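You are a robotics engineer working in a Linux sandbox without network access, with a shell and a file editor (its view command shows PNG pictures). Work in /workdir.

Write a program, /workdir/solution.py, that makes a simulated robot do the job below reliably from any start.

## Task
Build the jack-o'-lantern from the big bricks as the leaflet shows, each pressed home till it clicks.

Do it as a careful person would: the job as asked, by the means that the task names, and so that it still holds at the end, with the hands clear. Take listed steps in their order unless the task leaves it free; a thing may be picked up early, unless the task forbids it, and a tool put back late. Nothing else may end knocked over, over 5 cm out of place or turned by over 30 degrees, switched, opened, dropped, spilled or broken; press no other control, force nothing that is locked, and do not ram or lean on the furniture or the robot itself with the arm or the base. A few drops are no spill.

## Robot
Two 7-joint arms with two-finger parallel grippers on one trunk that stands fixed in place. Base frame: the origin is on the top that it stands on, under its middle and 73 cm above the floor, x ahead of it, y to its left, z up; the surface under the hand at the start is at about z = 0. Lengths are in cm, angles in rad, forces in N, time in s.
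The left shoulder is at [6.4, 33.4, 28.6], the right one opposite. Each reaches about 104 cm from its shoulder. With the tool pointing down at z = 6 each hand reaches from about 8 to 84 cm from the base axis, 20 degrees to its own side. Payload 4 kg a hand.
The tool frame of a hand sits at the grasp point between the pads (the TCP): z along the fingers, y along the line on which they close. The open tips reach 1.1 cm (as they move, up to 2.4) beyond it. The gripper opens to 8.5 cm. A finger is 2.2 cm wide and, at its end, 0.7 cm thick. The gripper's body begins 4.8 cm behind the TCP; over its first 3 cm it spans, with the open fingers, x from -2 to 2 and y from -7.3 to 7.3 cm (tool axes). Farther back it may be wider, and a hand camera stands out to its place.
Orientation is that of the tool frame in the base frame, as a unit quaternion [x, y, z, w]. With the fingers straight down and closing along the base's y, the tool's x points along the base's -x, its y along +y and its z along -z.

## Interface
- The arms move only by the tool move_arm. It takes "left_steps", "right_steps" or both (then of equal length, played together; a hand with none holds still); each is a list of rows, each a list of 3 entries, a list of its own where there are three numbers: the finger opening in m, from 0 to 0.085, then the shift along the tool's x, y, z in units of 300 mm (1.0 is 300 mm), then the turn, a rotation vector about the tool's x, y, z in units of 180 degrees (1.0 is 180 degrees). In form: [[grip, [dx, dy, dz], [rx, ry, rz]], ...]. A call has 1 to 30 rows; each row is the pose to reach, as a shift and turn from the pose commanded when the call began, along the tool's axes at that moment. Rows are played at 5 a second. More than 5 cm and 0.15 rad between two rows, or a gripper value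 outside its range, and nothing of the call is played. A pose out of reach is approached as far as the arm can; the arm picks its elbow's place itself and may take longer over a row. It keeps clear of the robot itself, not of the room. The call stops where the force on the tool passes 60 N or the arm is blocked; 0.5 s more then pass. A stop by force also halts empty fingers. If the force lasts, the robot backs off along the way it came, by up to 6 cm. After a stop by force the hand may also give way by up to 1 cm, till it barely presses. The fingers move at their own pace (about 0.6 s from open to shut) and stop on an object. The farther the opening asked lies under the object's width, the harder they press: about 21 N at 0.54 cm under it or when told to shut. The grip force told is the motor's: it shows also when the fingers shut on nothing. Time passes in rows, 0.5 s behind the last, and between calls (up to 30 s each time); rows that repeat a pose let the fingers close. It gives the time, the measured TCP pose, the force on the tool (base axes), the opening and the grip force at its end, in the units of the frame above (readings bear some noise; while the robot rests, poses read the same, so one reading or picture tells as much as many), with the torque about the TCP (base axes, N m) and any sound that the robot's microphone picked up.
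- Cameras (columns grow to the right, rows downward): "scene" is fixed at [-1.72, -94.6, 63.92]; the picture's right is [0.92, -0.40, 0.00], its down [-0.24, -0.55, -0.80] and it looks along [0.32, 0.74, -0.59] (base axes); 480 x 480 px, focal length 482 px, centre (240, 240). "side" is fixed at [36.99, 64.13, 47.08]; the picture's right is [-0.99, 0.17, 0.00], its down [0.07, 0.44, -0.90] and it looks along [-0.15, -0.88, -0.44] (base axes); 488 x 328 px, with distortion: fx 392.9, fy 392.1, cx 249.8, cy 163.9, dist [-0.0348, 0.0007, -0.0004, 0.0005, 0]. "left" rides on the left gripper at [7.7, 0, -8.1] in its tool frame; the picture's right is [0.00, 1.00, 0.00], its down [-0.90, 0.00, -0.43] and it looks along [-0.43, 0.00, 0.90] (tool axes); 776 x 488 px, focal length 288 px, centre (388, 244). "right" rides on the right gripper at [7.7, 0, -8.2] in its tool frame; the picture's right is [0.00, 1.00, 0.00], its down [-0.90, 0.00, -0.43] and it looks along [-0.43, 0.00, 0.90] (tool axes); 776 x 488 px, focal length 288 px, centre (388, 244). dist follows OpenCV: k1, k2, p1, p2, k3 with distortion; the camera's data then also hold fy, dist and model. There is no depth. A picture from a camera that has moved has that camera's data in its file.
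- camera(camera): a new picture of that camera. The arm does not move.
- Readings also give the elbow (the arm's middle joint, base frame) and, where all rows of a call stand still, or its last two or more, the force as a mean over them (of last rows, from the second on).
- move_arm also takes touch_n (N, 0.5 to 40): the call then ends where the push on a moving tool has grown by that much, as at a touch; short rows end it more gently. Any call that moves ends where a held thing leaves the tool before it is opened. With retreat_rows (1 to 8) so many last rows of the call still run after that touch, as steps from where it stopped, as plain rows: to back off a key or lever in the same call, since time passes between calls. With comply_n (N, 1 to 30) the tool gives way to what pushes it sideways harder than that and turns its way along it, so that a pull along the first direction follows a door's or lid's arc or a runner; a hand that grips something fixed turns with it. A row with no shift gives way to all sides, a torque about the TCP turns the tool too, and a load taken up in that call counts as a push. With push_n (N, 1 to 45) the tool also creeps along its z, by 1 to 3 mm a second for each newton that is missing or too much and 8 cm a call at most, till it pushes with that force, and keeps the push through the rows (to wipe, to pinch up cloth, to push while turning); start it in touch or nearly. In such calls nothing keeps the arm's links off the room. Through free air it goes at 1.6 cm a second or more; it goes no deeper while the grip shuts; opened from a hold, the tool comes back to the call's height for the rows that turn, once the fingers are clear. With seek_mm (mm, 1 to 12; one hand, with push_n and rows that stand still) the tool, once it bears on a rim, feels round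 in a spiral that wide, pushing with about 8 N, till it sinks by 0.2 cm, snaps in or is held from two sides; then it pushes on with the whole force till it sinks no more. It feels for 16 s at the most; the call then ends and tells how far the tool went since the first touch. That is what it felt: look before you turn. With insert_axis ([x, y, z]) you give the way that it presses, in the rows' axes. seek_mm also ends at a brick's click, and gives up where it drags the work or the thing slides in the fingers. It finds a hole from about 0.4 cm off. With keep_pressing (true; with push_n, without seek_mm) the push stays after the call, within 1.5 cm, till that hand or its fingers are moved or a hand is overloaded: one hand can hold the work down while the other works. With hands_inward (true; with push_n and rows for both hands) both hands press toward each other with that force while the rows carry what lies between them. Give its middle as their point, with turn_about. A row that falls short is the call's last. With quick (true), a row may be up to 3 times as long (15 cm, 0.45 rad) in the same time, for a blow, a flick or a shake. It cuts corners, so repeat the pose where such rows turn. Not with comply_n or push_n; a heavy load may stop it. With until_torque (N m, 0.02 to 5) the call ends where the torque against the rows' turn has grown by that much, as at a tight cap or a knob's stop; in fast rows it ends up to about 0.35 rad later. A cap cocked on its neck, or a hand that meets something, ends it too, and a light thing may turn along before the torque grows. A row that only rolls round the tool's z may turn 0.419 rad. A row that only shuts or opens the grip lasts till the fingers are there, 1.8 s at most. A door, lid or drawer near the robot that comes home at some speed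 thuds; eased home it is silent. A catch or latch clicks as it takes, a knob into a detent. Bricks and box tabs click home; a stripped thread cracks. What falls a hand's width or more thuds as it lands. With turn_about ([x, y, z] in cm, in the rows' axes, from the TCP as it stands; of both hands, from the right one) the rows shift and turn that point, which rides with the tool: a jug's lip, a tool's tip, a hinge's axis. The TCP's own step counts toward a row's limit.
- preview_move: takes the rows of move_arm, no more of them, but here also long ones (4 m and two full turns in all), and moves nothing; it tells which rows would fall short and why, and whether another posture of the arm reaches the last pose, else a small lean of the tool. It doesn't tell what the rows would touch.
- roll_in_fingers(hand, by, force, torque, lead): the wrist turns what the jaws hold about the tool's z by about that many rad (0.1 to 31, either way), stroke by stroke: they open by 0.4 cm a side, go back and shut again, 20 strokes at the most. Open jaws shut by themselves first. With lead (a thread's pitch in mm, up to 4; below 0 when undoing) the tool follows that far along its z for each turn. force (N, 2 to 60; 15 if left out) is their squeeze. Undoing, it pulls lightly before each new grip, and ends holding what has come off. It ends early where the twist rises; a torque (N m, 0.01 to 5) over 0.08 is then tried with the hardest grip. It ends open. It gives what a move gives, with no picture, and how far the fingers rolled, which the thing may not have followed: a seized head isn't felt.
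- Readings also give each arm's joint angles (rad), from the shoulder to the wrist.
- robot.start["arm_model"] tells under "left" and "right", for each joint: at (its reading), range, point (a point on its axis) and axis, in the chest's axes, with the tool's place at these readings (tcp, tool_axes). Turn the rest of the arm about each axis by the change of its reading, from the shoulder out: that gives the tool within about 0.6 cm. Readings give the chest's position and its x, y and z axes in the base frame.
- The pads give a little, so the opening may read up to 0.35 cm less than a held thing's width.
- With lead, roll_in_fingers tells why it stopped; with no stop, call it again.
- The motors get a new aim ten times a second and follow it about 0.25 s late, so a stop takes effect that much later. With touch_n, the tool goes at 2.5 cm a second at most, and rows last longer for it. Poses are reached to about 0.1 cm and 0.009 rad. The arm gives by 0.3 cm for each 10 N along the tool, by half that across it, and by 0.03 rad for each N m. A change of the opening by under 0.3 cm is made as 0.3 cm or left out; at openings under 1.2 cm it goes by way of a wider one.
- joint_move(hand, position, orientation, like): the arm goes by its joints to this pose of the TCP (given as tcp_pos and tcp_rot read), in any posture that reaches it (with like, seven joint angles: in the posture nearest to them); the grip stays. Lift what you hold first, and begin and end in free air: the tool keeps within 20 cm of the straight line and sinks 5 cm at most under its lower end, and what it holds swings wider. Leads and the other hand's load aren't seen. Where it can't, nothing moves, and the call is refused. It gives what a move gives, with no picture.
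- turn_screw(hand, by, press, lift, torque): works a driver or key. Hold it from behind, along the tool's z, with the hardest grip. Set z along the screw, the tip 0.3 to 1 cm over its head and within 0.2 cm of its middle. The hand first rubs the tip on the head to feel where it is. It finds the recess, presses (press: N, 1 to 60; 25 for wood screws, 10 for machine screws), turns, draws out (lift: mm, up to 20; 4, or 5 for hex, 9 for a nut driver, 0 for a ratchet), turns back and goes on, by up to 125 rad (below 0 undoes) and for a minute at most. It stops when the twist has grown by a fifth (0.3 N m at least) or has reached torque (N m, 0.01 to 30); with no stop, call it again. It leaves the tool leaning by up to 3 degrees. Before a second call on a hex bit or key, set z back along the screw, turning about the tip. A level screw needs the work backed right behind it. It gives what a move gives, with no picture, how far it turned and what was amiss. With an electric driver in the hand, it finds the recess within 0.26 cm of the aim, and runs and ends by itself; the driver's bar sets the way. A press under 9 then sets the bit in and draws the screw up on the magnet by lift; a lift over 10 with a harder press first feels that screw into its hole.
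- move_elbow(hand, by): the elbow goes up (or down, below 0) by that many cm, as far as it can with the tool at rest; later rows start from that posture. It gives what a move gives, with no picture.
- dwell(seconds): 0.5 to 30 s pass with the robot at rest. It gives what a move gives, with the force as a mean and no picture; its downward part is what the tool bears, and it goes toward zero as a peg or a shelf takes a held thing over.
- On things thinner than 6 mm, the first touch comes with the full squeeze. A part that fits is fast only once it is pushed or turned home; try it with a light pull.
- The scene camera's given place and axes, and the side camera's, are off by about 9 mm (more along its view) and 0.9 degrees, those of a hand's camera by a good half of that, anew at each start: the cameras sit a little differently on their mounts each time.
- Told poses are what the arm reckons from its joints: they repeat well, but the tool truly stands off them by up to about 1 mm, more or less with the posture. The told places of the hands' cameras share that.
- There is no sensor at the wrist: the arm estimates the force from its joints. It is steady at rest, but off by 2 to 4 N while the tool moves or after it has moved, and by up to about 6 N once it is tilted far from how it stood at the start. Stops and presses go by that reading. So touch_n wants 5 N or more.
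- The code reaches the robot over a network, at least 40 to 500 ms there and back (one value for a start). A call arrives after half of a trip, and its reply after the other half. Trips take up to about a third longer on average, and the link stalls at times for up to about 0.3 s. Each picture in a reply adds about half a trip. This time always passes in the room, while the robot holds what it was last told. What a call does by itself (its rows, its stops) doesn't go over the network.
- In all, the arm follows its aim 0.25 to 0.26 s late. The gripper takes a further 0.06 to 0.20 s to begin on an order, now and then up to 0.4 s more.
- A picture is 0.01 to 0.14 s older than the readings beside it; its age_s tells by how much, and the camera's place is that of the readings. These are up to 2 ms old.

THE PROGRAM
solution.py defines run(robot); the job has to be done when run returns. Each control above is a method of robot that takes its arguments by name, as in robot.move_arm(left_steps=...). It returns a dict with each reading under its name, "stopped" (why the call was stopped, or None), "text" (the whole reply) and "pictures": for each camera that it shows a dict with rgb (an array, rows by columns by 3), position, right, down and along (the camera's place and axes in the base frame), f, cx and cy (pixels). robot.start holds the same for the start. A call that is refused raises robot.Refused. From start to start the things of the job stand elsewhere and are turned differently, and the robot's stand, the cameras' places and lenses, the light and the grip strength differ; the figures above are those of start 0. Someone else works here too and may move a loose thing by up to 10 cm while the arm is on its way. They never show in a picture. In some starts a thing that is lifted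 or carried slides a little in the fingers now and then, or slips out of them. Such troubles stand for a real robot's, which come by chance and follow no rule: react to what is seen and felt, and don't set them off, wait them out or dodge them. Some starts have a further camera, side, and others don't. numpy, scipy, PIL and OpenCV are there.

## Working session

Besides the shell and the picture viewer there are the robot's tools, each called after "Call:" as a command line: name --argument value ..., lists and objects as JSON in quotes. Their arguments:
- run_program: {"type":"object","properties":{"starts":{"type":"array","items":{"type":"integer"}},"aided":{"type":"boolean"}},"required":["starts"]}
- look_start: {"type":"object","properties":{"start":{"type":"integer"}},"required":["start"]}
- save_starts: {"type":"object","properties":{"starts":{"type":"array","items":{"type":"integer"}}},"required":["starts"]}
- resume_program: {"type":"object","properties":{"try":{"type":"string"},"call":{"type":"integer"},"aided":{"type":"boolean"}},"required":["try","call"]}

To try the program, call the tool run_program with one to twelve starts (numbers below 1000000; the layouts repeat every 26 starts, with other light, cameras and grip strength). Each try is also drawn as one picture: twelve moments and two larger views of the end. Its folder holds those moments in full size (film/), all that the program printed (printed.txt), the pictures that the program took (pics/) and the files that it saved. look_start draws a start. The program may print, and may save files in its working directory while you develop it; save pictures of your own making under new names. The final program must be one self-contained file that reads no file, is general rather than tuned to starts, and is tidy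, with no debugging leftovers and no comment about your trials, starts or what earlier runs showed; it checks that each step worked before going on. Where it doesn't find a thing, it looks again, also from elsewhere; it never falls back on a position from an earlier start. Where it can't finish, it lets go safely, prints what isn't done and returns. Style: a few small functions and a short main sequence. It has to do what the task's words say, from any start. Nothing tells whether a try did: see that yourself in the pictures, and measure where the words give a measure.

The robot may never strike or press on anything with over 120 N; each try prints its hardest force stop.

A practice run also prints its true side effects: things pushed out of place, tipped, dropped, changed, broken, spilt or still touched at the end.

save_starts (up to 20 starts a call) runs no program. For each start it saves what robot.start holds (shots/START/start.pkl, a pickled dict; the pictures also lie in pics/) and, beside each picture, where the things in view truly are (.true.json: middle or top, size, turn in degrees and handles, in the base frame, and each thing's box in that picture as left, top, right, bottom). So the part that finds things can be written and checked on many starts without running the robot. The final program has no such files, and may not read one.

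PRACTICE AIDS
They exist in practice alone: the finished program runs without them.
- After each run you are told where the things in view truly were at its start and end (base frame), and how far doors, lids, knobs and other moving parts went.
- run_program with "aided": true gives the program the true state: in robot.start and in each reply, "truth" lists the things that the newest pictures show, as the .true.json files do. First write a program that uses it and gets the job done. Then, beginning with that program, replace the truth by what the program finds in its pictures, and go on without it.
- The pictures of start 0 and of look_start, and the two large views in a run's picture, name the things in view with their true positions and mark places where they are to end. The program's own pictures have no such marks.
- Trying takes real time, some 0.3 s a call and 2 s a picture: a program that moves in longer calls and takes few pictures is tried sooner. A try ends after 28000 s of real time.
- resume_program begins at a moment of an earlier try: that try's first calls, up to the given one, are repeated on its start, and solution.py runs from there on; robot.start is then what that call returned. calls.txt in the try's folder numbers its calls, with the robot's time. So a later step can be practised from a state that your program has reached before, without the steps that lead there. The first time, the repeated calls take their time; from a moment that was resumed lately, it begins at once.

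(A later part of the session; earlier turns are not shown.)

```bash
cd /workdir && cat src/c_arm.py
```

```text
# ---------------------------------------------------------------- hands and arms

UPPER_ARM, FOREARM, HAND = 42.1, 31.4, 31.0
DOWN = pose(turn=(180, 0, 0))
WIDE, SPARE, SQUEEZE, APPROACH = 8.5, 1.1, 1.2, 5.5
GIVE = 0.06  # cm for each N along the tool
MARGINS = np.array([0.1, 0.1, 0.2, 0.2, 0.4, 0.4, 0.5, 0.5, 0.5, 0.8, 0.8])


class Blocked(Exception):
    """A move or a step did not go as planned; the job may go on in another way."""


class Stuck(Exception):
    """The job cannot go on."""


def tip_depth(opening):
    """How far the fingertips reach beyond the TCP."""
    return np.interp(opening, (0, 2, 3.2, 4.6, 5.7, 7, WIDE), (2.42, 2.42, 2.34, 2.14, 1.9, 1.58, 1.1))


def hand_boxes(opening):
    """Boxes (low corner, high corner) round the hand: tips, fingers and links in pairs, then palm, wrist, camera."""
    y, tip = opening / 2, tip_depth(opening)
    pairs = [(1.1, y + 0.8, tip - 1.2, tip), (1.2, y + 1.8, tip - 4, tip - 1.2),
             (2, y + 3.2, tip - 6, tip - 4), (2, 5.3 + y / 2, -8.5, tip - 6)]
    boxes = [((-x, min(s * y, s * out), back), (x, max(s * y, s * out), front))
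             for x, out, back, front in pairs for s in (-1, 1)]
    return np.array(boxes + [((-2, -4.7, -8.5), (2, 4.7, -4.8)), ((-5.6, -4.7, -35), (4.7, 4.7, -8)),
                             ((0, -3.5, -18), (9.7, 3.5, -8))])


def box_planes(box):
    return np.column_stack([np.vstack([-np.eye(3), np.eye(3)]), np.concatenate([box[0], -box[1]])])


def box_corners(boxes):
    return np.array([list(itertools.product(*zip(*box))) for box in boxes])


def gaps(tcp, boxes, points):
    """The distance from each of the hand's boxes to the nearest point."""
    local = moved(inv(tcp), points[norm(points[:, :2] - tcp[:2, 3], axis=1) < 32])
    outside = np.maximum(boxes[:, :1] - local, local - boxes[:, 1:]).clip(0)
    return norm(outside, axis=2).min(1, initial=99)


def tool_at(xyz, yaw, tilt=(0, 0, 0)):
    """The tool pointing down with its camera toward yaw, then tilted."""
    return pose(xyz, tilt) @ pose(turn=(0, 0, yaw)) @ DOWN


def yaw_and_tilt(tcp):
    axis = np.cross(tcp[:3, 2], (0, 0, 1))
    tilt = axis / max(norm(axis), 1e-9) * (180 - lean_of(tcp))
    return heading((pose(turn=-tilt) @ tcp)[:3, 0]), tilt


def raised(T, height):
    return pose((0, 0, height)) @ T


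def backed(tcp, distance):
    return tcp @ pose((0, 0, -distance))


class Link:
    """Passes calls on to the robot and counts the joints that it has heard click home and not pop off again."""

    def __init__(self, robot):
        self.robot, self.joints = robot, 0

    def call(self, control, **arguments):
        try:
            reply = getattr(self.robot, control)(**arguments)
        except self.robot.Refused as refusal:
            raise Blocked(f"the robot refused a call: {refusal}") from refusal
        heard = " ".join(line for line in reply["text"].splitlines() if line.startswith("heard"))
        self.joints += heard.count("click") - heard.count("pop")
        return reply


class Arm:
    def __init__(self, link, start, side):
        self.link, self.side, self.sign = link, side, 1 if side == "left" else -1
        self.shoulder = np.add(start["chest position"], start["arm_model"][side]["point"][1])
        self.posts = [np.zeros(2)] + [np.array(model["point"][0][:2]) for model in start["arm_model"].values()]
        self.mount = np.eye(4)
        self.grip = WIDE
        self.load, self.sure = None, False
        self.barred = []
        self.read(start)
        self.aim = self.tcp

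    def read(self, reply):
        turn = Rotation.from_quat(reply[f"{self.side}_tcp_rot"]).as_rotvec(degrees=True)
        self.tcp = pose(reply[f"{self.side}_tcp_pos"], turn)
        self.opening = reply[f"{self.side}_gripper_width"]
        self.force = -np.dot(reply[f"{self.side}_ft_force"], self.tcp[:3, 2])
        self.angles = np.array(reply[f"{self.side}_joint angles"])
        return reply

    def rows(self, path):
        back = inv(self.aim)
        return [[self.grip / 100, list(twist[:3] / 30), list(twist[3:] / 180)]
                for twist in (twist_of(back @ T) for T in path)]

    def play(self, path, **options):
        """Plays one row for each pose. Rows count from the commanded pose, round which the measured one scatters."""
        reply = self.read(self.link.call("move_arm", **{f"{self.side}_steps": self.rows(path)}, **options))
        off = twist_of(inv(path[-1]) @ self.tcp)
        self.aim = path[-1] @ pose(0.3 * off[:3], 0.3 * off[3:]) if near(path[-1], self.tcp, 0.15, 1) else self.tcp
        return reply

    def steps(self, path, stride=4.5):
        """The path in steps that are short enough for one row each."""
        out = []
        for a, b in zip([self.aim, *path], path):
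            shift, turn = b[:3, 3] - a[:3, 3], turn_of(b @ inv(a))
            count = int(max(norm(shift) / stride, norm(turn) / 8)) + 1
            for part in np.arange(1, count + 1) / count:
                out.append(pose(turn=turn * part) @ a)
                out[-1][:3, 3] = a[:3, 3] + shift * part
        return out

    def follow(self, path, stride=4.5):
        """Moves along a path through free air."""
        steps = self.steps(path, stride)
        while steps:
            chunk = list(itertools.takewhile(lambda T: norm(turn_of(inv(self.tcp) @ T)) < 170, steps[:28]))
            reply = self.play(chunk)
            steps = steps[len(chunk):]
            if not reply["stopped"] and not near(self.tcp, chunk[-1], 0.3, 1.5):
                reply = self.play(self.steps(chunk[-1:])[:28])
            if reply["stopped"] or not near(self.tcp, chunk[-1], 1, 3):
                log('  short', ' | '.join(l for l in reply['text'].split('\n') if 'short' in l or 'joint angles' in l and self.side in l or 'stopped' in l)[:400], 'aim', chunk[-1][:3, 3].round(1), 'strain', [round(self.strain(T), 1) for T in chunk[::4] + chunk[-1:]], 'tilt', round(180 - lean_of(chunk[-1]))) #dbg
                self.barred.append(path[-1])
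                raise Blocked(f"the {self.side} hand did not get through: {reply['stopped'] or 'out of reach'}")

    def unwind(self):
        """Where the arm has wound itself up to the end of a joint, lifts the hand and goes back to the usual posture."""
        if abs(self.angles[[0, 2, 4]]).max() > 2.85:
            self.play(self.steps([raised(self.tcp, 30 - self.tcp[2, 3])]))
            way = heading(self.span(self.tcp))
            goal = tool_at((*self.shoulder[:2], 30), way) @ pose((38, 0, 0))
            log('UNWIND', self.angles, self.tcp[:3, 3].round(), goal[:3, 3].round()) #dbg
            self.read(self.link.call("joint_move", hand=self.side, position=list(goal[:3, 3]),
                                     orientation=list(Rotation.from_matrix(goal[:3, :3]).as_quat()),
                                     like=[-self.sign * np.radians(way), 0.3, 0, 1.6, 0, 1.2, 0]))
            self.aim = self.tcp
            log('  unwound', self.angles, self.tcp[:3, 3].round()) #dbg

    def feel(self, goal, force=8):
        """Moves slowly to the goal; tells whether a touch ended the move."""
        return bool(self.play(self.steps([goal], 0.25), touch_n=force)["stopped"])

    def jaws(self, opening):
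        self.grip = float(np.clip(opening, 0, WIDE))
        self.read(self.link.call("move_arm", **{f"{self.side}_steps": self.rows([self.aim])}))

    def push(self, force):
        self.play([self.aim] * 4, push_n=force)
        self.aim = backed(self.tcp, -GIVE * max(self.force, 0))

    def boxes(self):
        """The boxes round the hand and round what it holds."""
        if self.load is None:
            return hand_boxes(self.opening)
        outline = moved(self.load.pose, self.load.shape.outline)
        return np.array([*hand_boxes(self.opening), (outline.min(0), outline.max(0))])

    def look(self):
        """Takes a picture; what the hand holds is found in it again and then masked like the fingers."""
        picture = self.link.call("camera", camera=self.side)["pictures"][self.side]
        view = View(picture, self.mount, [(box_planes(box), self.tcp) for box in hand_boxes(self.opening)[:-2]])
        if self.load:
            self.find_load(view)
            view.blockers.append((self.load.shape.planes, self.tcp @ self.load.pose))
        return view

    def lost_load(self):
        return self.opening < self.grip + SQUEEZE / 2

    def find_load(self, view):
        shape, hold = self.load
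        across = abs(hold[1, :3]) > 0.7
        leeway = [*np.where(across, 0.1, 0.3), *np.where(across, 4, 0.7)]
        best = None
        for x, z, pitch in itertools.product((0, 0.5, -0.5), (0, 0.5, -0.5, 1), (0, 12, -12, 25, -25)):
            guess = self.tcp @ pose((x, 0, z + 1.8), (0, pitch, 0)) @ pose((0, 0, -1.8)) @ hold
            result = fit([Body(shape, np.eye(4))], guess, [view], leeway)
            if best is None or result.found - result.missing > best.found - best.missing + 8:
                best = result
            if best.share > 0.8:
                break
        self.sure = best.share > 0.45
        log('  hold', twist_of(inv(self.tcp @ hold) @ best.pose).round(2), round(best.share, 2), best.found, self.opening) #dbg
        if self.sure:
            self.load = Body(shape, inv(self.tcp) @ best.pose)

    def span(self, tcp):
        """From the shoulder to the wrist."""
        return backed(tcp, HAND)[:3, 3] - self.shoulder

    def strain(self, tcp):
        """0 for an easy posture, up to about 1 near the joints' limits, infinite beyond them."""
        span, z = self.span(tcp), tcp[:3, 2]
        length = norm(span)
        if not 26.5 < length < 72.3 or any(near(barred, tcp, 2.5, 12) for barred in self.barred):
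            return np.inf
        up = np.array([0, 0, 1]) - span * span[2] / length ** 2
        out = (UPPER_ARM ** 2 - FOREARM ** 2 + length ** 2) / (2 * length)
        elbow = span * out / length + up / norm(up) * np.sqrt(UPPER_ARM ** 2 - out ** 2)
        forearm = (span - elbow) / FOREARM
        upright = min(0.7, (5 - elbow[:2] @ span[:2] / norm(span[:2])) / 7)
        bend = np.degrees(np.arccos(forearm @ z))
        outward = forearm - z * (forearm @ z)
        roll = abs(heading(outward @ tcp[:3, :2]))
        if not 10 < bend < 110 or roll > 160 or np.cross(span, (0, 0, 1)) @ np.cross(z, forearm) < 0:
            return np.inf
        return max(0, upright, (32 - length) / 6, (length - 67) / 5, (26 - bend) / 16, (bend - 95) / 15, (roll - 125) / 35)

    def sweep(self, goal):
        """Poses from here to the goal that turn the way the wrist can and swing wide of the robot's posts."""
        ends = []
        for tcp, roll in ((self.tcp, -self.sign * np.degrees(self.angles[6])), (goal, 0)):
            yaw, tilt = yaw_and_tilt(tcp)
            about = heading(self.span(tcp)) + roll
            ends.append(np.array([*tcp[:3, 3], *tilt, about + wrapped(yaw - about)]))
        change = ends[1] - ends[0]
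        count = int(max(norm(change[:3]) / 3.5, norm(change[3:]) / 7.5)) + 1
        path = [tool_at(state[:3], state[6], state[3:6]) for state in np.linspace(*ends, count + 1)]
        for post, back, radius in [(post, 8, 20) for post in self.posts] + [(self.shoulder[:2], HAND, 31)]:
            offsets = [backed(tcp, back)[:2, 3] - post for tcp in path]
            for k, offset in enumerate(offsets):
                least = min(radius, norm(offsets[0]) + 2 * k, norm(offsets[-1]) + 2 * (count - k))
                path[k][:2, 3] += offset * max(0, least / norm(offset) - 1)
        return path
```

```bash
cd /workdir && cat src/d_room.py
```

```text
# ---------------------------------------------------------------- finding things

Sighting = namedtuple("Sighting", "body quality")
Match = namedtuple("Match", "score body missing share")
Guess = namedtuple("Guess", "score body odds leeway")
MAP_LEVEL, MAP_CELL = 1.5, 0.12
UPRIGHT, UPSIDE_DOWN, HALF_TURN = np.eye(4), DOWN, pose(turn=(0, 0, 180))
ON_END, ON_OTHER_END, ON_SIDE, ON_OTHER_SIDE = (pose(turn=t) for t in ((0, -90, 0), (0, 90, 0), (90, 0, 0), (-90, 0, 0)))


def find_mat(views):
    """The low and the high corner of the largest grey rectangle on the wooden table."""
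    xs, ys = np.arange(6, 64, 0.25), np.arange(-90, 90, 0.25)
    cells = lattice(xs, ys, [MAT_TOP])
    votes, weights = np.full(len(cells), -0.001), np.full(len(cells), 0.01)
    for view in views:
        warm, light = view.warm, view.light
        use = np.flatnonzero(view.shows(cells))
        u, v = view.project(cells[use]).round().astype(int).T
        weight = (view.eye[2] / norm(cells[use] - view.eye, axis=1)) ** 6
        votes[use] += weight * np.select([(abs(warm - 0.1) > 0.25) | (light < -1), warm < 0.1], [-0.2, 1], -1.5)[v, u]
        weights[use] += weight
    sums = np.cumsum((votes / weights).reshape(len(xs), -1), axis=0)
    best = (0,)
    for near, far in itertools.combinations(range(len(xs)), 2):
        along = np.cumsum(sums[far] - sums[near])
        gain = along - np.minimum.accumulate(along)
        end = gain.argmax()
        best = max(best, (gain[end], near, along[:end + 1].argmin(), far, end))
    if best[0] < 10000:
        raise Stuck("the mat was not found")
    return np.array([(xs[best[1]], ys[best[2]]), (xs[best[3]], ys[best[4]])]) + [[-0.15], [0.4]]


def silhouette(view, body):
    return cv2.convexHull(view.project(moved(body.pose, body.shape.outline)).astype(np.float32))[:, 0]


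def painted(size, polygon, grow=0):
    mask = cv2.fillConvexPoly(np.zeros(size, np.uint8), (polygon * 8).round().astype(np.int32), 1, shift=3)
    return cv2.dilate(mask, np.ones((2 * grow + 1,) * 2)) > 0


def largest_blob(mask):
    _, labels, stats, _ = cv2.connectedComponentsWithStats(mask.astype(np.uint8))
    return labels == stats[1:, cv2.CC_STAT_AREA].argmax() + 1


def rests(shape):
    """The different faces that a part can lie on, each in its different quarter turns."""
    faces = [UPRIGHT, UPSIDE_DOWN, ON_END, ON_SIDE, ON_OTHER_SIDE][:1 if shape is BASE else {4: 3, 2: 4, 1: 5}[shape.turns]]
    return [pose(turn=(0, 0, yaw)) @ face for face in faces
            for yaw in range(0, 360 // shape.turns if abs(face[2, 2]) > 0.5 else 360, 90)]


def resting(shape, turn, xy, level):
    """The part in this orientation with its middle over xy and its lowest point at this level."""
    low = moved(turn, shape.outline - shape.middle)[:, 2].min()
    return Body(shape, pose((*xy, level - low)) @ turn @ pose(-shape.middle))


def best_cover(view, votes, origin, shape, rest, level, slant):
    """Turns and shifts a resting part until its silhouette covers the most votes on a map of the level MAP_LEVEL."""
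    start = origin + np.array(votes.shape[::-1]) * MAP_CELL / 2
    best = 0, None
    for yaw in np.arange(0, 90, min(11.25, 30 / norm(shape.half))):
        body = resting(shape, slant @ pose(turn=(0, 0, yaw)) @ rest, start, level)
        outline = view.on_level(silhouette(view, body), MAP_LEVEL)[:, :2] / MAP_CELL
        corner = outline.min(0)
        size = np.ceil(outline.max(0) - corner).astype(int)[::-1] + 1
        if (size <= votes.shape).all():
            stencil = painted(size, outline - corner).astype(np.float32)
            _, cover, _, place = cv2.minMaxLoc(cv2.matchTemplate(votes, stencil, cv2.TM_CCORR))
            if cover > best[0]:
                best = cover, Body(shape, pose((*(origin + (place - corner) * MAP_CELL), 0)) @ body.pose)
    return best


def hole_votes(view, body):
    """Counts the part's stud holes that show as dark spots, less those that don't."""
    shape, at = body
    if not shape.studs or shape.colour == "black" or moved(inv(at), view.eye)[2] < 0.4 * norm(view.eye - at[:3, 3]):
        return 0
    studs = np.array(shape.studs)
    studs = studs[view.shows(moved(at, studs))]
    spots = studs[:, None] + 0.42 * np.vstack([np.zeros(3), AROUND])
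    light = np.log(view.sample(view.project(moved(at, spots))).sum(2)) if len(studs) else np.zeros((0, 2))
    return np.clip((light[:, 1:].mean(1) - light[:, 0]) / 0.25 - 1, -1, 1).sum()


def look_alikes(body):
    """The part itself and the parts of its colour that could share three of its sides."""
    out = [body]
    for shape in (shape for shape in KINDS if shape.colour == body.shape.colour):
        for quarter in range(4 // shape.turns):
            spare = (shape.half[::-1] if quarter % 2 else shape.half) - body.shape.half
            out += [Body(shape, body.pose @ pose((shift, 0, 0), (0, 0, 90 * quarter)))
                    for shift in {-spare[0], spare[0]} if abs(spare[1]) < 0.1]
    return out


def match(body, views, leeway, around=()):
    """Fits a part to pictures and scores how well its edges and its stud holes match."""
    result = fit([Body(body.shape, np.eye(4))], body.pose, views, leeway, around)
    body = Body(body.shape, result.pose)
    return Match(result.found - result.missing + 4 * sum(hole_votes(view, body) for view in views), body, *result[2:])


def likeliest(body, view):
    """The part itself, or else a look-alike that matches the picture clearly better."""
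    return max(look_alikes(body), key=lambda rival: match(rival, [view], (0.1, 0.1, 0.1, 1, 1, 1)).score
               + 8 * near(rival.pose, body.pose, 0.01, 1))


def leeway_on_ground(body, leaning):
    """How far a resting part's pose may be off, in its own axes."""
    height, tilt = (0.5, 3) if body.shape is BASE else (0.12, 4) if leaning else (0.05, 0.3)
    axes = np.abs(body.pose[:3, :3].T).round()
    return np.concatenate([axes @ (1, 1, height), axes @ (tilt, tilt, 15)]).clip(0.05)


def overlap(a, b):
    """Whether two sightings contradict each other."""
    if BASE in (a.shape, b.shape):
        return a.shape is b.shape
    return any((abs(moved(inv(one.pose), middle_of(other)) - one.shape.middle) < one.shape.extent + 0.55).all()
               for one, other in ((a, b), (b, a)))


class Room:
    """What is known of the mat, the loose parts, the base plate and what has been built on it."""

    def __init__(self, views, posts):
        self.mat = (_, low), (far, high) = find_mat(views)
        self.sightings, self.built = [], []
        self.bearing = np.array([0, -1, 0])
        leaflet = np.array([(0, -22, 0), (12, 22, 32)]), pose((far + 0.5, (low + high) / 2, 0), (0, 20, 0))
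        bracket = np.array([(-8, -3.5, 7), (8.2, 3.5, 50)]), np.eye(4)
        self.fixtures = [leaflet, bracket] + [(np.array([(-5, -2.1, 0), (5, 2.1, 45)]), pose((*post, 0), (0, 0, yaw)))
                                              for post in posts for yaw in (0, 45, 90, 135)]
        self.leaflet = moved(leaflet[1], lattice([0], np.arange(-22, 23), np.arange(30)))
        rings = [(*(post + (6.5 if post.any() else 5) * np.array([np.cos(t), np.sin(t)])), z)
                 for post in posts for t in np.arange(24) * np.pi / 12 for z in range(45)]
        self.posts = np.vstack([rings, lattice([8.2], np.arange(-3, 4), np.arange(7, 13))])

    def parts(self, *shapes):
        return [body for body, _ in self.sightings if body.shape in (shapes or KINDS)]

    def site(self):
        return next((body.pose for body in self.parts(BASE)), None)

    def count(self, shape):
        return sum(body.shape is shape and quality > 0 for body, quality in self.sightings)

    def surplus(self, shape):
        """How many more parts of this kind have been seen than are needed."""
        return self.count(shape) - (shape is BASE) - sum(seat.shape is shape for seat in self.to_build())

    def group(self, shape=BASE):
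        return [Body(shape, np.eye(4)), *(self.built if shape is BASE else [])]

    def structure(self):
        return [] if self.site() is None else placed(self.group(), self.site())

    def to_build(self):
        return [seat for seat in SEATS if seat not in self.built]

    def evidence(self, views, seat):
        """By how many edge samples the structure matches the pictures better with this part than without it."""
        others = [body for body in self.group() if body is not seat]
        fits = [fit(bodies, self.site(), views, (0.3, 0.3, 0.1, 0.3, 0.3, 2)) for bodies in (others + [seat], others)]
        return fits[0].found - fits[0].missing - (fits[1].found - fits[1].missing)

    def forget(self, body):
        self.sightings = [old for old in self.sightings if not overlap(old.body, body)]

    def note(self, body, quality):
        """Takes a sighting over unless a much better one contradicts it."""
        if all(quality > 0.7 * old.quality for old in self.sightings if overlap(old.body, body)):
            self.forget(body)
            self.sightings.append(Sighting(body, quality))
            if body.shape is BASE:
                self.bearing = body.pose[:3, 0]

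    def set_site(self, site, quality=np.inf):
        self.forget(Body(BASE, site))
        self.note(Body(BASE, site), quality)

    def inside_mat(self, xy):
        """How far points are inside the mat's edge; negative outside."""
        return np.minimum(xy - self.mat[0], self.mat[1] - xy).min(-1)

    def above_ground(self, points):
        return points[..., 2] - np.where(self.inside_mat(points[..., :2]) > -0.15, MAT_TOP, 0)

    def plausible(self, body):
        """Whether a part could rest like this: not sunk into the mat, not hanging in the air, not part of the plate."""
        outline, middle = moved(body.pose, body.shape.outline), middle_of(body)
        if body.shape is LEAF and self.over_plate(middle[:2]):
            return False
        sunk = np.minimum(self.inside_mat(outline[:, :2]), MAT_TOP - outline[:, 2]).max() > 0.35
        return body.shape is BASE or not sunk and (outline[:, 2].min() < 0.5 or self.inside_mat(middle[:2]) > -1.2)

    def over_plate(self, xy):
        return any((abs(moved(inv(at), np.append(xy, 1))[:2]) < BASE.half).all() for _, at in self.parts(BASE))

    def supports(self, xy, shape):
        """The level and the slant of each way in which a part may be supported there."""
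        depth, radius = self.inside_mat(xy), norm(shape.half)
        out = [(level, UPRIGHT) for level, may in ((MAT_TOP, depth > -1.5), (0, depth < 0)) if may]
        if -radius - 1 < depth < 1.5:
            edge = np.concatenate([xy - self.mat[0], self.mat[1] - xy]).argmin()
            axis = np.array([(0, -1, 0), (1, 0, 0), (0, 1, 0), (-1, 0, 0)][edge])
            out += [(0, pose(turn=axis * slope / radius)) for slope in (32, 52)]
        if shape is not BASE and self.over_plate(xy):
            out.append((MAT_TOP + PLATE + STUD_HEIGHT, UPRIGHT))
        return out

    def judged(self, view):
        """The pixels that show the table near the mat, from steeply enough above."""
        rows, cols = view.size
        grid = np.stack(np.meshgrid(np.arange(2, cols, 4), np.arange(2, rows, 4)), -1)
        points = view.on_level(grid.reshape(-1, 2), MAT_TOP)
        good = (self.inside_mat(points[:, :2]) > -16) & (norm(points - view.eye, axis=1) < 1.7 * view.eye[2])
        good[good] = view.shows(points[good], 0, [(box_planes(box), at) for box, at in self.fixtures])
        small = good.reshape(grid.shape[:2]).astype(np.uint8)
        return cv2.resize(small, (cols, rows), interpolation=cv2.INTER_NEAREST) > 0

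    def guesses(self, view, votes, blob, shapes):
        """The kinds of part and ways of resting whose silhouettes explain a blob best."""
        spots = view.on_level(np.argwhere(blob)[:, ::-1], MAP_LEVEL)[:, :2]
        low, high = spots.min(0) - 1.5, spots.max(0) + 1.5
        xs, ys = np.meshgrid(*(np.arange(a, b, MAP_CELL) for a, b in zip(low, high)))
        pixels = view.project(np.dstack([xs, ys, np.full_like(xs, MAP_LEVEL)])).astype(np.float32)
        vote_map, out = cv2.remap(votes, pixels, None, cv2.INTER_LINEAR), []
        for shape in shapes:
            for (level, slant), rest in itertools.product(self.supports((low + high) / 2, shape), rests(shape)):
                cover, body = best_cover(view, vote_map, low, shape, rest, level, slant)
                odds = np.interp(rest[2, 2], (-1, 0, 1), (0.94, 0.85, 1)) * (1 if slant is UPRIGHT else 0.95)
                if body:
                    out.append(Guess(cover * odds, body, odds, leeway_on_ground(body, slant is not UPRIGHT)))
        return sorted(out, key=lambda guess: -guess.score)[:14]

    def identify(self, view, votes, blob, shapes):
        """The part that explains a blob best, with the share of its edges that were found."""
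        best = 0, None, 0
        for _, (shape, at), odds, leeway in self.guesses(view, votes, blob, shapes):
            scale = view.scale_at(at[:3, 3])
            if shape is BASE and at[:3, 0] @ self.bearing < 0:
                at = at @ HALF_TURN
            result = fit(self.group(shape), at, [view], leeway)
            body = Body(shape, result.pose)
            cover = votes[painted(votes.shape, silhouette(view, body))].sum() / scale ** 2
            score = odds * (cover + 0.04 * (result.found - result.missing) + hole_votes(view, body))
            if score > best[0] and self.plausible(body):
                best = score, body, result.share
        return best[1:]

    def sight(self, view, mask, usable, kinds, focus=None, covered=False):
        """Explains the blobs of one colour, largest first: yields each part with the quality of its sighting."""
        seen, whole = usable.copy(), mask
        while (mask & usable).any():
            blob = largest_blob(mask & usable)
            if blob.sum() < 2.5 * (view.f / view.eye[2]) ** 2:
                return
            if focus is not None and norm(view.on_level(np.argwhere(blob)[:, ::-1], MAP_LEVEL) - focus, axis=1).min() > 11:
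                mask = mask & ~blob
                continue
            colour = "brown" if np.median(view.warm[blob]) > 0.33 else "black"
            shapes = [shape for shape in kinds if shape.colour == colour] or kinds
            body, share = self.identify(view, (usable * (2 * mask - 1 + (covered & ~mask))).astype(np.float32), blob, shapes)
            if body:
                outline = silhouette(view, body)
                wider = outline + 0.35 * (outline - outline.mean(0))
                patch, surround = painted(mask.shape, outline, 2), painted(mask.shape, wider)
                shown = min(1, (surround & seen).sum() / cv2.contourArea(wider))
                fringe = (whole & surround & ~patch).sum() / (1 + (surround & ~patch).sum())
                if DEBUG is not None: DEBUG.append((body,share,shown,fringe,np.median(view.warm[blob]),hole_votes(view,body))) #dbg
                if share > 0.55 and shown > (0.5 if body.shape is BASE else 0.92) and fringe < 0.4:
                    yield body, view.scale_at(body.pose[:3, 3]) * share * shown ** 4 * (1 - 2 * fringe)
                if fringe < 0.4 and (patch & blob).any():
                    blob, whole = patch, whole & ~patch
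                    usable &= ~(patch & (body.shape is not BASE))
            mask = mask & ~blob

    def recognise(self, view, body):
        """Notes a part again if its edges are where they were and no new sighting there matches nearly as well."""
        old, *rivals = (match(part, [view], leeway_on_ground(part, 3 < lean_of(part.pose) % 90 < 87), self.structure())
                        for part in [body] + [part for part in self.parts() if overlap(part, body)])
        if old.share > 0.6 and old.score > max([0, *(rival.score for rival in rivals)]) + 10:
            self.forget(body)
            self.note(old.body, view.scale_at(body.pose[:3, 3]) * old.share / 2)

    def update(self, view, focus=None, shapes=(BASE, *KINDS)):
        """Finds the parts in a picture, and forgets those that are plainly no longer where they were."""
        usable, masks = self.judged(view), view.colour_masks()
        bricks = np.any(list(masks.values()), axis=0)
        for colours, mask in masks.items():
            kinds = [shape for shape in shapes if shape.colour in colours]
            if not kinds:
                continue
            for body in self.parts(*kinds):
                patch = painted(mask.shape, silhouette(view, body)) & usable
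                in_view = patch.sum() > 0.7 * cv2.contourArea(silhouette(view, body))
                if body.shape is not BASE and in_view and mask[patch].mean() < 0.15:
                    self.forget(body)
                    self.recognise(view, body)
            for body, quality in self.sight(view, mask, usable, kinds, focus, bricks & (BASE in kinds and bool(self.built))):
                self.note(body, quality)
            for body in self.structure()[1:]:
                usable &= ~painted(mask.shape, silhouette(view, body), 4)


def camera_mount(room, views):
    """How the camera truly sits on the hand, from pictures of the base plate that were taken from different sides."""
    sights = [(view, plate.pose) for view in views
              for plate, _ in room.sight(view, view.colour_masks()["green",], room.judged(view), [BASE])]
    if len(sights) < 3:
        return None
    corners = BASE.outline[:8]
    level = MAT_TOP if np.median([lean_of(plate) for _, plate in sights]) < 2.5 else 0

    def errors(x):
        mount, true = pose(x[:3], x[3:6]), moved(sights[0][1] @ pose(x[6:9], x[9:]), corners)
        offsets = [view.project(moved(view.pose @ inv(view.told @ mount), true)) - view.project(moved(plate, corners))
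                   for view, plate in sights]
        return np.concatenate([np.ravel(offsets), x[:6] / 0.5, [(true[:, 2].min() - level) / 0.02]])

    solution = least_squares(errors, np.zeros(12), loss="soft_l1")
    log('mount', solution.x[:6].round(2), len(sights), 'rms', solution.fun[:-7].std().round(2), 'level', solution.fun[-1].round(1)) #dbg
    return pose(solution.x[:3], solution.x[3:6])


# ---------------------------------------------------------------- finding a part that has fallen

CELL, CELLS = 0.3, np.array([100, 100, 64])


def tumbles(shape):
    """The part's different orientations in which its x or its y axis is level."""
    rolls = [pose(turn=angle * axis) for axis in np.eye(3)[:1 if shape.turns == 4 else 2]
             for angle in np.arange(0, 180 if shape.turns > 1 else 360, 22.5) if angle % 180]
    return [pose(turn=(0, 0, yaw)) @ face for faces, span in ((rolls, 360), ((UPRIGHT, UPSIDE_DOWN), 360 // shape.turns))
            for face in faces for yaw in range(0, span, 15)]


def colour_votes(room, view, colour, points):
    """For each point: positive where the picture shows this colour unaccounted for, negative where it rules it out."""
    colours, mask = next(item for item in view.colour_masks().items() if colour in item[0])
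    votes = np.select([mask, view.light > -0.7], [1, -2]) * room.judged(view)
    for body in room.parts() + room.structure():
        covered = body.shape.colour in colours or ~mask & (body.shape is not BASE)
        votes[painted(view.size, silhouette(view, body), 2) & covered] = 0
    return cv2.remap(votes.astype(np.float32), view.project(points).astype(np.float32), None, cv2.INTER_NEAREST)


def lying_poses(shape, votes, floor, cell):
    """Lowers the part in every orientation onto the floor near a cell; returns the poses that cover the most votes."""
    points = shape.extent * lattice(*[np.linspace(-0.9, 0.9, 5)] * 3)
    points = points[inside(Body(shape, pose(-shape.middle)), points)]
    places, ranked = cell + lattice(range(-6, 7), range(-6, 7)), []
    for turn in tumbles(shape):
        offsets = moved(turn, np.vstack([points, shape.outline - shape.middle])) / CELL
        i, j = (places[:, None] + offsets[:, :2].round().astype(int)).clip(0, CELLS[:2] - 1).T
        heights = (floor[i, j] - offsets[:, 2:]).max(0)
        k = (heights + offsets[:, 2:]).round().astype(int).clip(0, CELLS[2] - 1)
        cover = votes[i, j, k][:len(points)].sum(0)
        middle = CELL * np.append(places[cover.argmax()], heights[cover.argmax()])
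        ranked.append((cover.max(), pose(middle) @ turn @ pose(-shape.middle)))
    return [at for _, at in sorted(ranked, key=lambda guess: -guess[0])[:80]]


def fallen_guesses(room, views, spot, shape):
    """Poses for a part at the place near a spot where the pictures agree on an unexplained patch of its colour."""
    origin = np.append(spot[:2] - CELL * CELLS[:2] / 2, 0)
    cells = origin + CELL * lattice(*map(range, CELLS))
    free = room.above_ground(cells) > -0.01
    for body in room.parts() + room.structure():
        free &= ~inside(body, cells)
    free, cells = free.reshape(CELLS), cells.reshape(-1, CELLS[2], 3)
    floor = (~free * np.arange(1, CELLS[2] + 1)).max(2)
    votes = sum(colour_votes(room, view, shape.colour, cells) for view in views).reshape(CELLS) * free
    low = np.arange(CELLS[2]) < maximum_filter(floor, 5)[..., None] + 3 / CELL
    density = gaussian_filter((votes * low).clip(0), 0.8 / CELL)
    if density.max() < 0.25:
        return []
    peak = np.unravel_index(density.argmax(), CELLS)
    return [Body(shape, pose(origin) @ at) for at in lying_poses(shape, votes, floor, peak[:2])]


def settle(room, views, guesses):
    """Fits guesses about a part freely to several pictures together and notes the best one if it is good.

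    Tells whether the pictures showed enough to decide.
    """
    def ranked(bodies):
        matches = [match(body, views, (0.7, 0.7, 0.7, 12, 12, 12), room.parts() + room.structure()) for body in bodies]
        return sorted(matches, key=lambda result: -result.score)

    rough = [result.body for result in ranked(guesses)[:6]]
    for best in ranked(Body(shape, at @ pose(0.35 * way)) for shape, at in rough for way in (np.zeros(3), *np.eye(3), *-np.eye(3)))[:1]:
        log('  settle', guesses[0].shape.name, len(guesses), len(views), '->', best.body.shape.name, round(best.score), round(float(best.share), 2), best.missing, middle_of(best.body).round(1), round(lean_of(best.body.pose))) #dbg
        if best.score > 50 and best.share > 0.63:
            room.note(best.body, 25)
        return best.score > 50 or best.missing > 40
    return False


def review(room, views, spot):
    """Corrects or forgets the parts near a spot as several pictures together demand."""
    for part, quality in list(room.sightings):
        if part.shape is not BASE and norm(middle_of(part)[:2] - spot[:2]) < 12:
            room.forget(part)
            if not settle(room, views, look_alikes(part)):
                room.note(part, quality)
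DEBUG=None #dbg
```

```bash
cd /workdir && cat src/e_plan.py
```

```text
# ---------------------------------------------------------------- planning

Plan = namedtuple("Plan", "cost arm part tcp width hold goal")
Obstacles = namedtuple("Obstacles", "loose solid")
DRAG_OPENING = 2.5
GRIP_PLACES = ((0, 0.35), (0.7, 0.35), (-0.7, 0.35), (0, 0.1))  # sideways, and the tips beyond the middle
SLANTS = (0, 15, -15, 30, -30, 40, -40, 50, -50, 60, -60)


def obstacles(room, apart=None, later=()):
    """Points on the loose parts, which may be brushed, and on everything that may not."""
    loose = [body for body in room.parts() if body is not apart]
    structure = room.structure() + placed(later, room.site())
    return Obstacles(edge_points(loose), np.vstack([edge_points(structure), room.leaflet, room.posts]))


def pose_cost(arm, room, tcp, openings, things):
    """How awkward it is to come in to this pose along the tool's axis; infinite if it can't be done."""
    cost = max(arm.strain(tcp), arm.strain(backed(tcp, APPROACH)))
    for opening in openings if cost < np.inf else ():
        boxes = hand_boxes(opening)
        corners = moved(tcp, box_corners(boxes))
        loose = gaps(tcp, boxes, things.loose)
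        solid = np.minimum(gaps(tcp, boxes, things.solid), gaps(backed(tcp, APPROACH), boxes, things.solid))
        if (room.above_ground(corners).min(1) < MARGINS / 2).any() or (solid < MARGINS).any() or (loose < 0.05).any():
            return np.inf
        off_end = np.maximum(room.mat[0, 1] - corners[..., 1], corners[..., 1] - room.mat[1, 1])[corners[..., 2] < 13]
        cost += (0.6 - loose).clip(0).max() * 2 + (2 - solid[2:]).clip(0).max() / 4 + off_end.max(initial=3) / 10 - 0.3
    return cost


def travel_cost(arm, tcp):
    away = twist_of(inv(arm.tcp) @ tcp)
    return norm(away[:3]) / 150 + norm(away[3:]) / 600 + 0.15 * min(1, norm(away[:3]) / 10 + norm(away[3:]) / 30)


def building_holds(seat):
    """Tool poses, in the part's frame, that leave the fingers clear of the neighbours and press over the support."""
    shape, outward = seat.shape, np.sign(seat.pose[0, 3] * seat.pose[0, 0])
    best = {ORANGE_1: 0.5, ORANGE_2: -0.35, SLOPE: -0.25}.get(shape, 0) * outward
    slides = [0, -0.8, 0.8] if shape.half[0] > 2 else [0]
    height = (0.65 if shape.height == BRICK else 0.1) + tip_depth(2 * shape.half[1])
    return [(abs(slide), tool_at((best + slide, 0, height), yaw)) for slide in slides for yaw in (0, 180)]


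def seat_holds(arms, room, site, seat):
    """The arms and holds with which a seat can be reached, with their costs."""
    things = Obstacles(np.empty((0, 3)), np.vstack([room.leaflet, room.posts]))
    for arm, (cost, hold) in itertools.product(arms, building_holds(seat)):
        cost += pose_cost(arm, room, site @ seat.pose @ hold, [2 * seat.shape.half[1] + SPARE], things)
        if cost < np.inf:
            yield cost, arm, hold


def building_plans(room, part, holds, later=()):
    """The ways to take a part straight from where it lies to a seat that is reached with these holds."""
    things, width = obstacles(room, part, later), 2 * part.shape.half[1]
    for (cost, arm, hold), turn in itertools.product(holds, np.arange(0, 360, 360 / part.shape.turns)):
        tcp = part.pose @ pose(turn=(0, 0, turn)) @ hold
        if lean_of(part.pose) < 30:
            cost += pose_cost(arm, room, tcp, [width + SPARE, width], things) + travel_cost(arm, tcp)
            if cost < np.inf:
                yield Plan(cost, arm, part, tcp, width, inv(hold), None)


def next_holds(arms, room, shape):
    """The holds for the next seat of this kind; all of them as long as that seat is out of reach."""
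    seat = next(seat for seat in room.to_build() + SEATS if seat.shape is shape)
    return list(seat_holds(arms, room, room.site(), seat)) or [(cost, arm, hold) for arm in arms
                                                               for cost, hold in building_holds(seat)]


def flips_needed(shape, T):
    """How many quarter turns in the fingers it takes to stand a part upright."""
    x, y, z = T[2, :3]
    return 0 if z > 0.7 else 2 if z < -0.7 or shape is SLOPE and abs(y) > 0.7 else 1


def off_ground(room, tcp, width):
    """The pose, raised as far as the fingertips need."""
    tips = moved(tcp, box_corners(hand_boxes(width)[:2]))
    return raised(tcp, max(0, 0.13 - room.above_ground(tips).min()))


def ways_down(part, hold):
    """The faces on which a held part can be put down without getting farther from upright, the best first."""
    faces = [UPRIGHT, ON_END, ON_SIDE, ON_OTHER_SIDE] + ([] if part.shape is SLOPE else [ON_OTHER_END, UPSIDE_DOWN])
    ways = [(flips_needed(part.shape, face), face) for face in faces
            if (face @ inv(hold))[2, 2] < -0.48 and abs((face @ inv(hold))[2, 1]) < 0.3]
    return sorted((way for way in ways if way[0] <= flips_needed(part.shape, part.pose)), key=lambda way: way[0])


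def moving_grips(arms, room, part, flips):
    """Grips at any slant on a part that lies in any way, after which it can be left so many flips from upright."""
    shape, at = part
    things = obstacles(room, part)
    for axis, sign, pitch, (slide, depth) in itertools.product((1, 0, 2), (1, -1), SLANTS, GRIP_PLACES):
        across, (centre, extent) = sign * at[:3, axis], shape.between_faces(axis)
        width = 2 * extent[axis]
        level = tool_at(moved(at, centre), heading(across) + 90) @ pose(turn=(-np.degrees(np.arcsin(across[2].clip(-1, 1))), 0, 0))
        aligned = backed(level @ pose((slide, 0, 0), (0, pitch, 0)), tip_depth(width) - depth)
        if abs(across[2]) > 0.5 or flips not in dict(ways_down(part, inv(aligned) @ at)):
            continue
        aligned = off_ground(room, aligned, width)
        local = moved(inv(aligned) @ at, centre + extent * lattice(*[np.linspace(-0.9, 0.9, 9)] * 3))
        area = ((abs(local[:, 0]) < 1.1) & (local[:, 2] < tip_depth(width))).mean() * 8 * extent.prod() / width
        for arm, roll in itertools.product(arms, (0, 15, -15)) if area > 0.25 else ():
            tcp = off_ground(room, aligned @ pose((0, 0, 2), (roll, 0, 0)) @ pose((0, 0, -2)), width)
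            cost = (pitch / 60) ** 2 + abs(roll) / 15 + abs(slide) / 7 + 0.3 / area + width / 10 + (axis == 2)
            cost += pose_cost(arm, room, tcp, [width + SPARE, width], things) + travel_cost(arm, tcp)
            if cost < np.inf:
                yield Plan(cost, arm, part, tcp, width, inv(aligned) @ at, None)


def free_spots(room, part, keep_clear=()):
    """Places on the mat with room for the fingers round a part, the nearest and roomiest first."""
    (near_edge, low), (far_edge, high) = room.mat
    spots = lattice(np.arange(near_edge + 4, far_edge - 6, 2), np.arange(low + 5, high - 5, 2))
    round_site = moved(room.site(), lattice(np.arange(-11, 12), np.arange(-7, 8), [0]))
    taken = np.vstack([obstacles(room, part).loose, round_site, *keep_clear])
    space = cKDTree(taken[:, :2]).query(spots)[0] - norm(part.shape.half)
    cost = norm(spots - middle_of(part)[:2], axis=1) / 30 + (4 - space).clip(0) / 2
    return [spots[k] for k in np.argsort(cost) if space[k] > 1.5]


def handy(arms, room, part, holds):
    """Whether a part that lay like this could be built in, or else be turned toward upright."""
    flips = flips_needed(part.shape, part.pose)
    return any(moving_grips(arms, room, part, flips - 1) if flips else building_plans(room, part, holds))


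def setting_down(arms, room, plan, flips, spots, holds):
    """The plan with a goal that leaves its part in a handy place, so many flips from upright; None if there is none."""
    arm, part, things = plan.arm, plan.part, obstacles(room, plan.part)
    spots = [xy for xy in spots if norm(xy - arm.shoulder[:2]) < 75
             and any(32 < norm(xy - builder.shoulder[:2]) < 64 for _, builder, _ in holds)]
    for xy, rest in itertools.product(spots[:60], [rest for left, rest in ways_down(part, plan.hold) if left == flips]):
        bodies = [resting(part.shape, pose(turn=(0, 0, yaw)) @ rest, xy, MAT_TOP) for yaw in range(0, 360, 30)]
        goals = [off_ground(room, body.pose @ inv(plan.hold), plan.width) for body in bodies]
        for goal in sorted(goals, key=lambda T: arm.strain(T) + travel_cost(arm, T))[:6]:
            cost, fall = pose_cost(arm, room, goal, [plan.width + SPARE], things), (goal @ plan.hold - bodies[0].pose)[2, 3]
            if cost < 1 and handy(arms, room, Body(part.shape, goal @ plan.hold), holds):
                return plan._replace(cost=plan.cost + cost + fall, goal=goal)
    return None


def moving_plan(arms, room, part, keep_clear=()):
    """A good way to take a part and put it down somewhere better; None if there is none."""
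    spots, holds = free_spots(room, part, keep_clear), next_holds(arms, room, part.shape)
    for flips in range(flips_needed(part.shape, part.pose) + 1):
        grips = sorted(moving_grips(arms, room, part, flips), key=lambda plan: plan.cost)[:25]
        plans = filter(None, (setting_down(arms, room, plan, flips, spots, holds) for plan in grips))
        best = min(itertools.islice(plans, 3), key=lambda plan: plan.cost, default=None)
        if best:
            return best
    return None


def levelled(site):
    return pose((*site[:2, 3], MAT_TOP), (0, 0, heading(site[:3, 0])))


def good_site(arms, room, site, margin):
    """Whether the plate lies flat, bears a push on the whole wall, and has all seats in easy reach."""
    footprint = moved(site, lattice((-6.4, 6.4), (-1.6, 1.6), [0]))
    if lean_of(site) > 2 or room.inside_mat(footprint[:, :2]).min() < 0.5 + 5 * margin:
        return False
    return all(any(cost < 1.3 - margin for cost, _, _ in seat_holds(arms, room, site, seat)) for seat in SEATS)


def swept(site, shift):
    """Points on the ground that the plate passes over."""
    area = moved(site, lattice(np.linspace(-8, 8, 17), np.linspace(-4.8, 4.8, 11), [0]))
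    return np.vstack([area + shift * share for share in np.linspace(0.2, 1, 5)])


def lying_on(room, area):
    tree = cKDTree(area[:, :2])
    return [part for part in room.parts() if tree.query(edge_points([part])[:, :2])[0].min() < 0.8]


def plate_shift(arms, room):
    """The shortest way to a good site that crosses the fewest parts."""
    site = levelled(room.site())
    shifts = [shift for shift in lattice(np.arange(-20, 21, 2.0), np.arange(-20, 21, 2.0), [0])
              if room.inside_mat(moved(pose(shift) @ site, BASE.outline)[:, :2]).min() > 0.5]
    for shift in sorted(shifts, key=lambda shift: norm(shift) + 5 * len(lying_on(room, swept(site, shift)))):
        if good_site(arms, room, pose(shift) @ site, 0.6):
            return shift
    raise Stuck("there is no place to build")


def dragging_plans(arms, room, shift):
    """Ways to set two fingertips between the plate's studs, where it lies over the mat, and to draw it along."""
    things, site = Obstacles(obstacles(room).loose, np.vstack([room.leaflet, room.posts])), room.site()
    for arm, spot, yaw, pitch in itertools.product(arms, lattice(np.arange(-4, 5), np.arange(-2, 3)) * PITCH,
                                                   range(0, 360, 90), (0, 25, -25, 40, -40)):
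        tips = site @ tool_at((*spot, PLATE + 1.1 * abs(np.sin(np.radians(pitch)))), yaw)
        under = moved(tips, lattice([0], (-PITCH, PITCH), [0]))
        depth = room.inside_mat(under[:, :2]).min()
        if depth < -1 or (abs(moved(inv(site), under)[:, :2]) > BASE.half - 1).any():
            continue
        tcp = backed(tool_at(tips[:3, 3], heading(tips[:3, 0])) @ pose(turn=(0, pitch, 0)), tip_depth(DRAG_OPENING))
        cost = (pitch / 40) ** 2 + max(0, 2 - depth) + norm(spot) / 8
        cost += sum(pose_cost(arm, room, raised(pose(shift * share) @ tcp, 0.3), [DRAG_OPENING], things) for share in (0, 1))
        if cost < np.inf:
            yield Plan(cost, arm, None, tcp, DRAG_OPENING, None, pose(shift) @ tcp)


def viewpoints(arm, room, point, distances):
    """Tool poses from which the camera has the point in the open part of its picture."""
    things = obstacles(room)
    for yaw, pitch, roll, distance in itertools.product(range(0, 360, 30), (0, -20, 20, -40), (0, -20, 20), distances):
        tcp = tool_at(point, yaw) @ pose(turn=(roll, pitch, 0)) @ pose((-3.5, 0, -distance))
        if arm.strain(tcp) < 0.6 and gaps(tcp, hand_boxes(WIDE), np.vstack(things)).min() > 3:
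            eye = moved(tcp, np.array([7.7, 0, -8]))
            if eye[2] - point[2] > 0.75 * norm(eye - point):
                yield tcp


def most_different(poses, first, count):
    chosen = [first]
    for _ in range(min(count, len(poses))):
        chosen.append(max(poses, key=lambda T: min(norm(twist_of(inv(other) @ T) * (2, 2, 2, 1, 1, 0.5)) for other in chosen)))
    return chosen[1:]


def route(arm, room, goal):
    """A path to the goal that is raised wherever the hand, or what it holds, would come near anything."""
    things, boxes = obstacles(room), arm.boxes()
    points = np.vstack([things.loose, edge_points(room.structure()), room.leaflet])
    top = edge_points(room.structure())[:, 2].max()

    def lift_for(tcp):
        floor = max(4, top + 0.5) if norm(tcp[:2, 3] - room.site()[:2, 3]) < 20 else 4
        for lift in np.arange(0, 30):
            at = raised(tcp, lift)
            if gaps(at, boxes, points).min() > 1.5 and moved(at, box_corners(boxes))[..., 2].min() > floor:
                return lift
        return 0

    path = arm.sweep(goal)
    lifts = [lift_for(tcp) for tcp in path]
    lifts = [max(lifts[max(0, k - 1):k + 2]) for k in range(len(path))]
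    return [raised(tcp, lift) for tcp, lift in zip(path, lifts)] + [goal]
```

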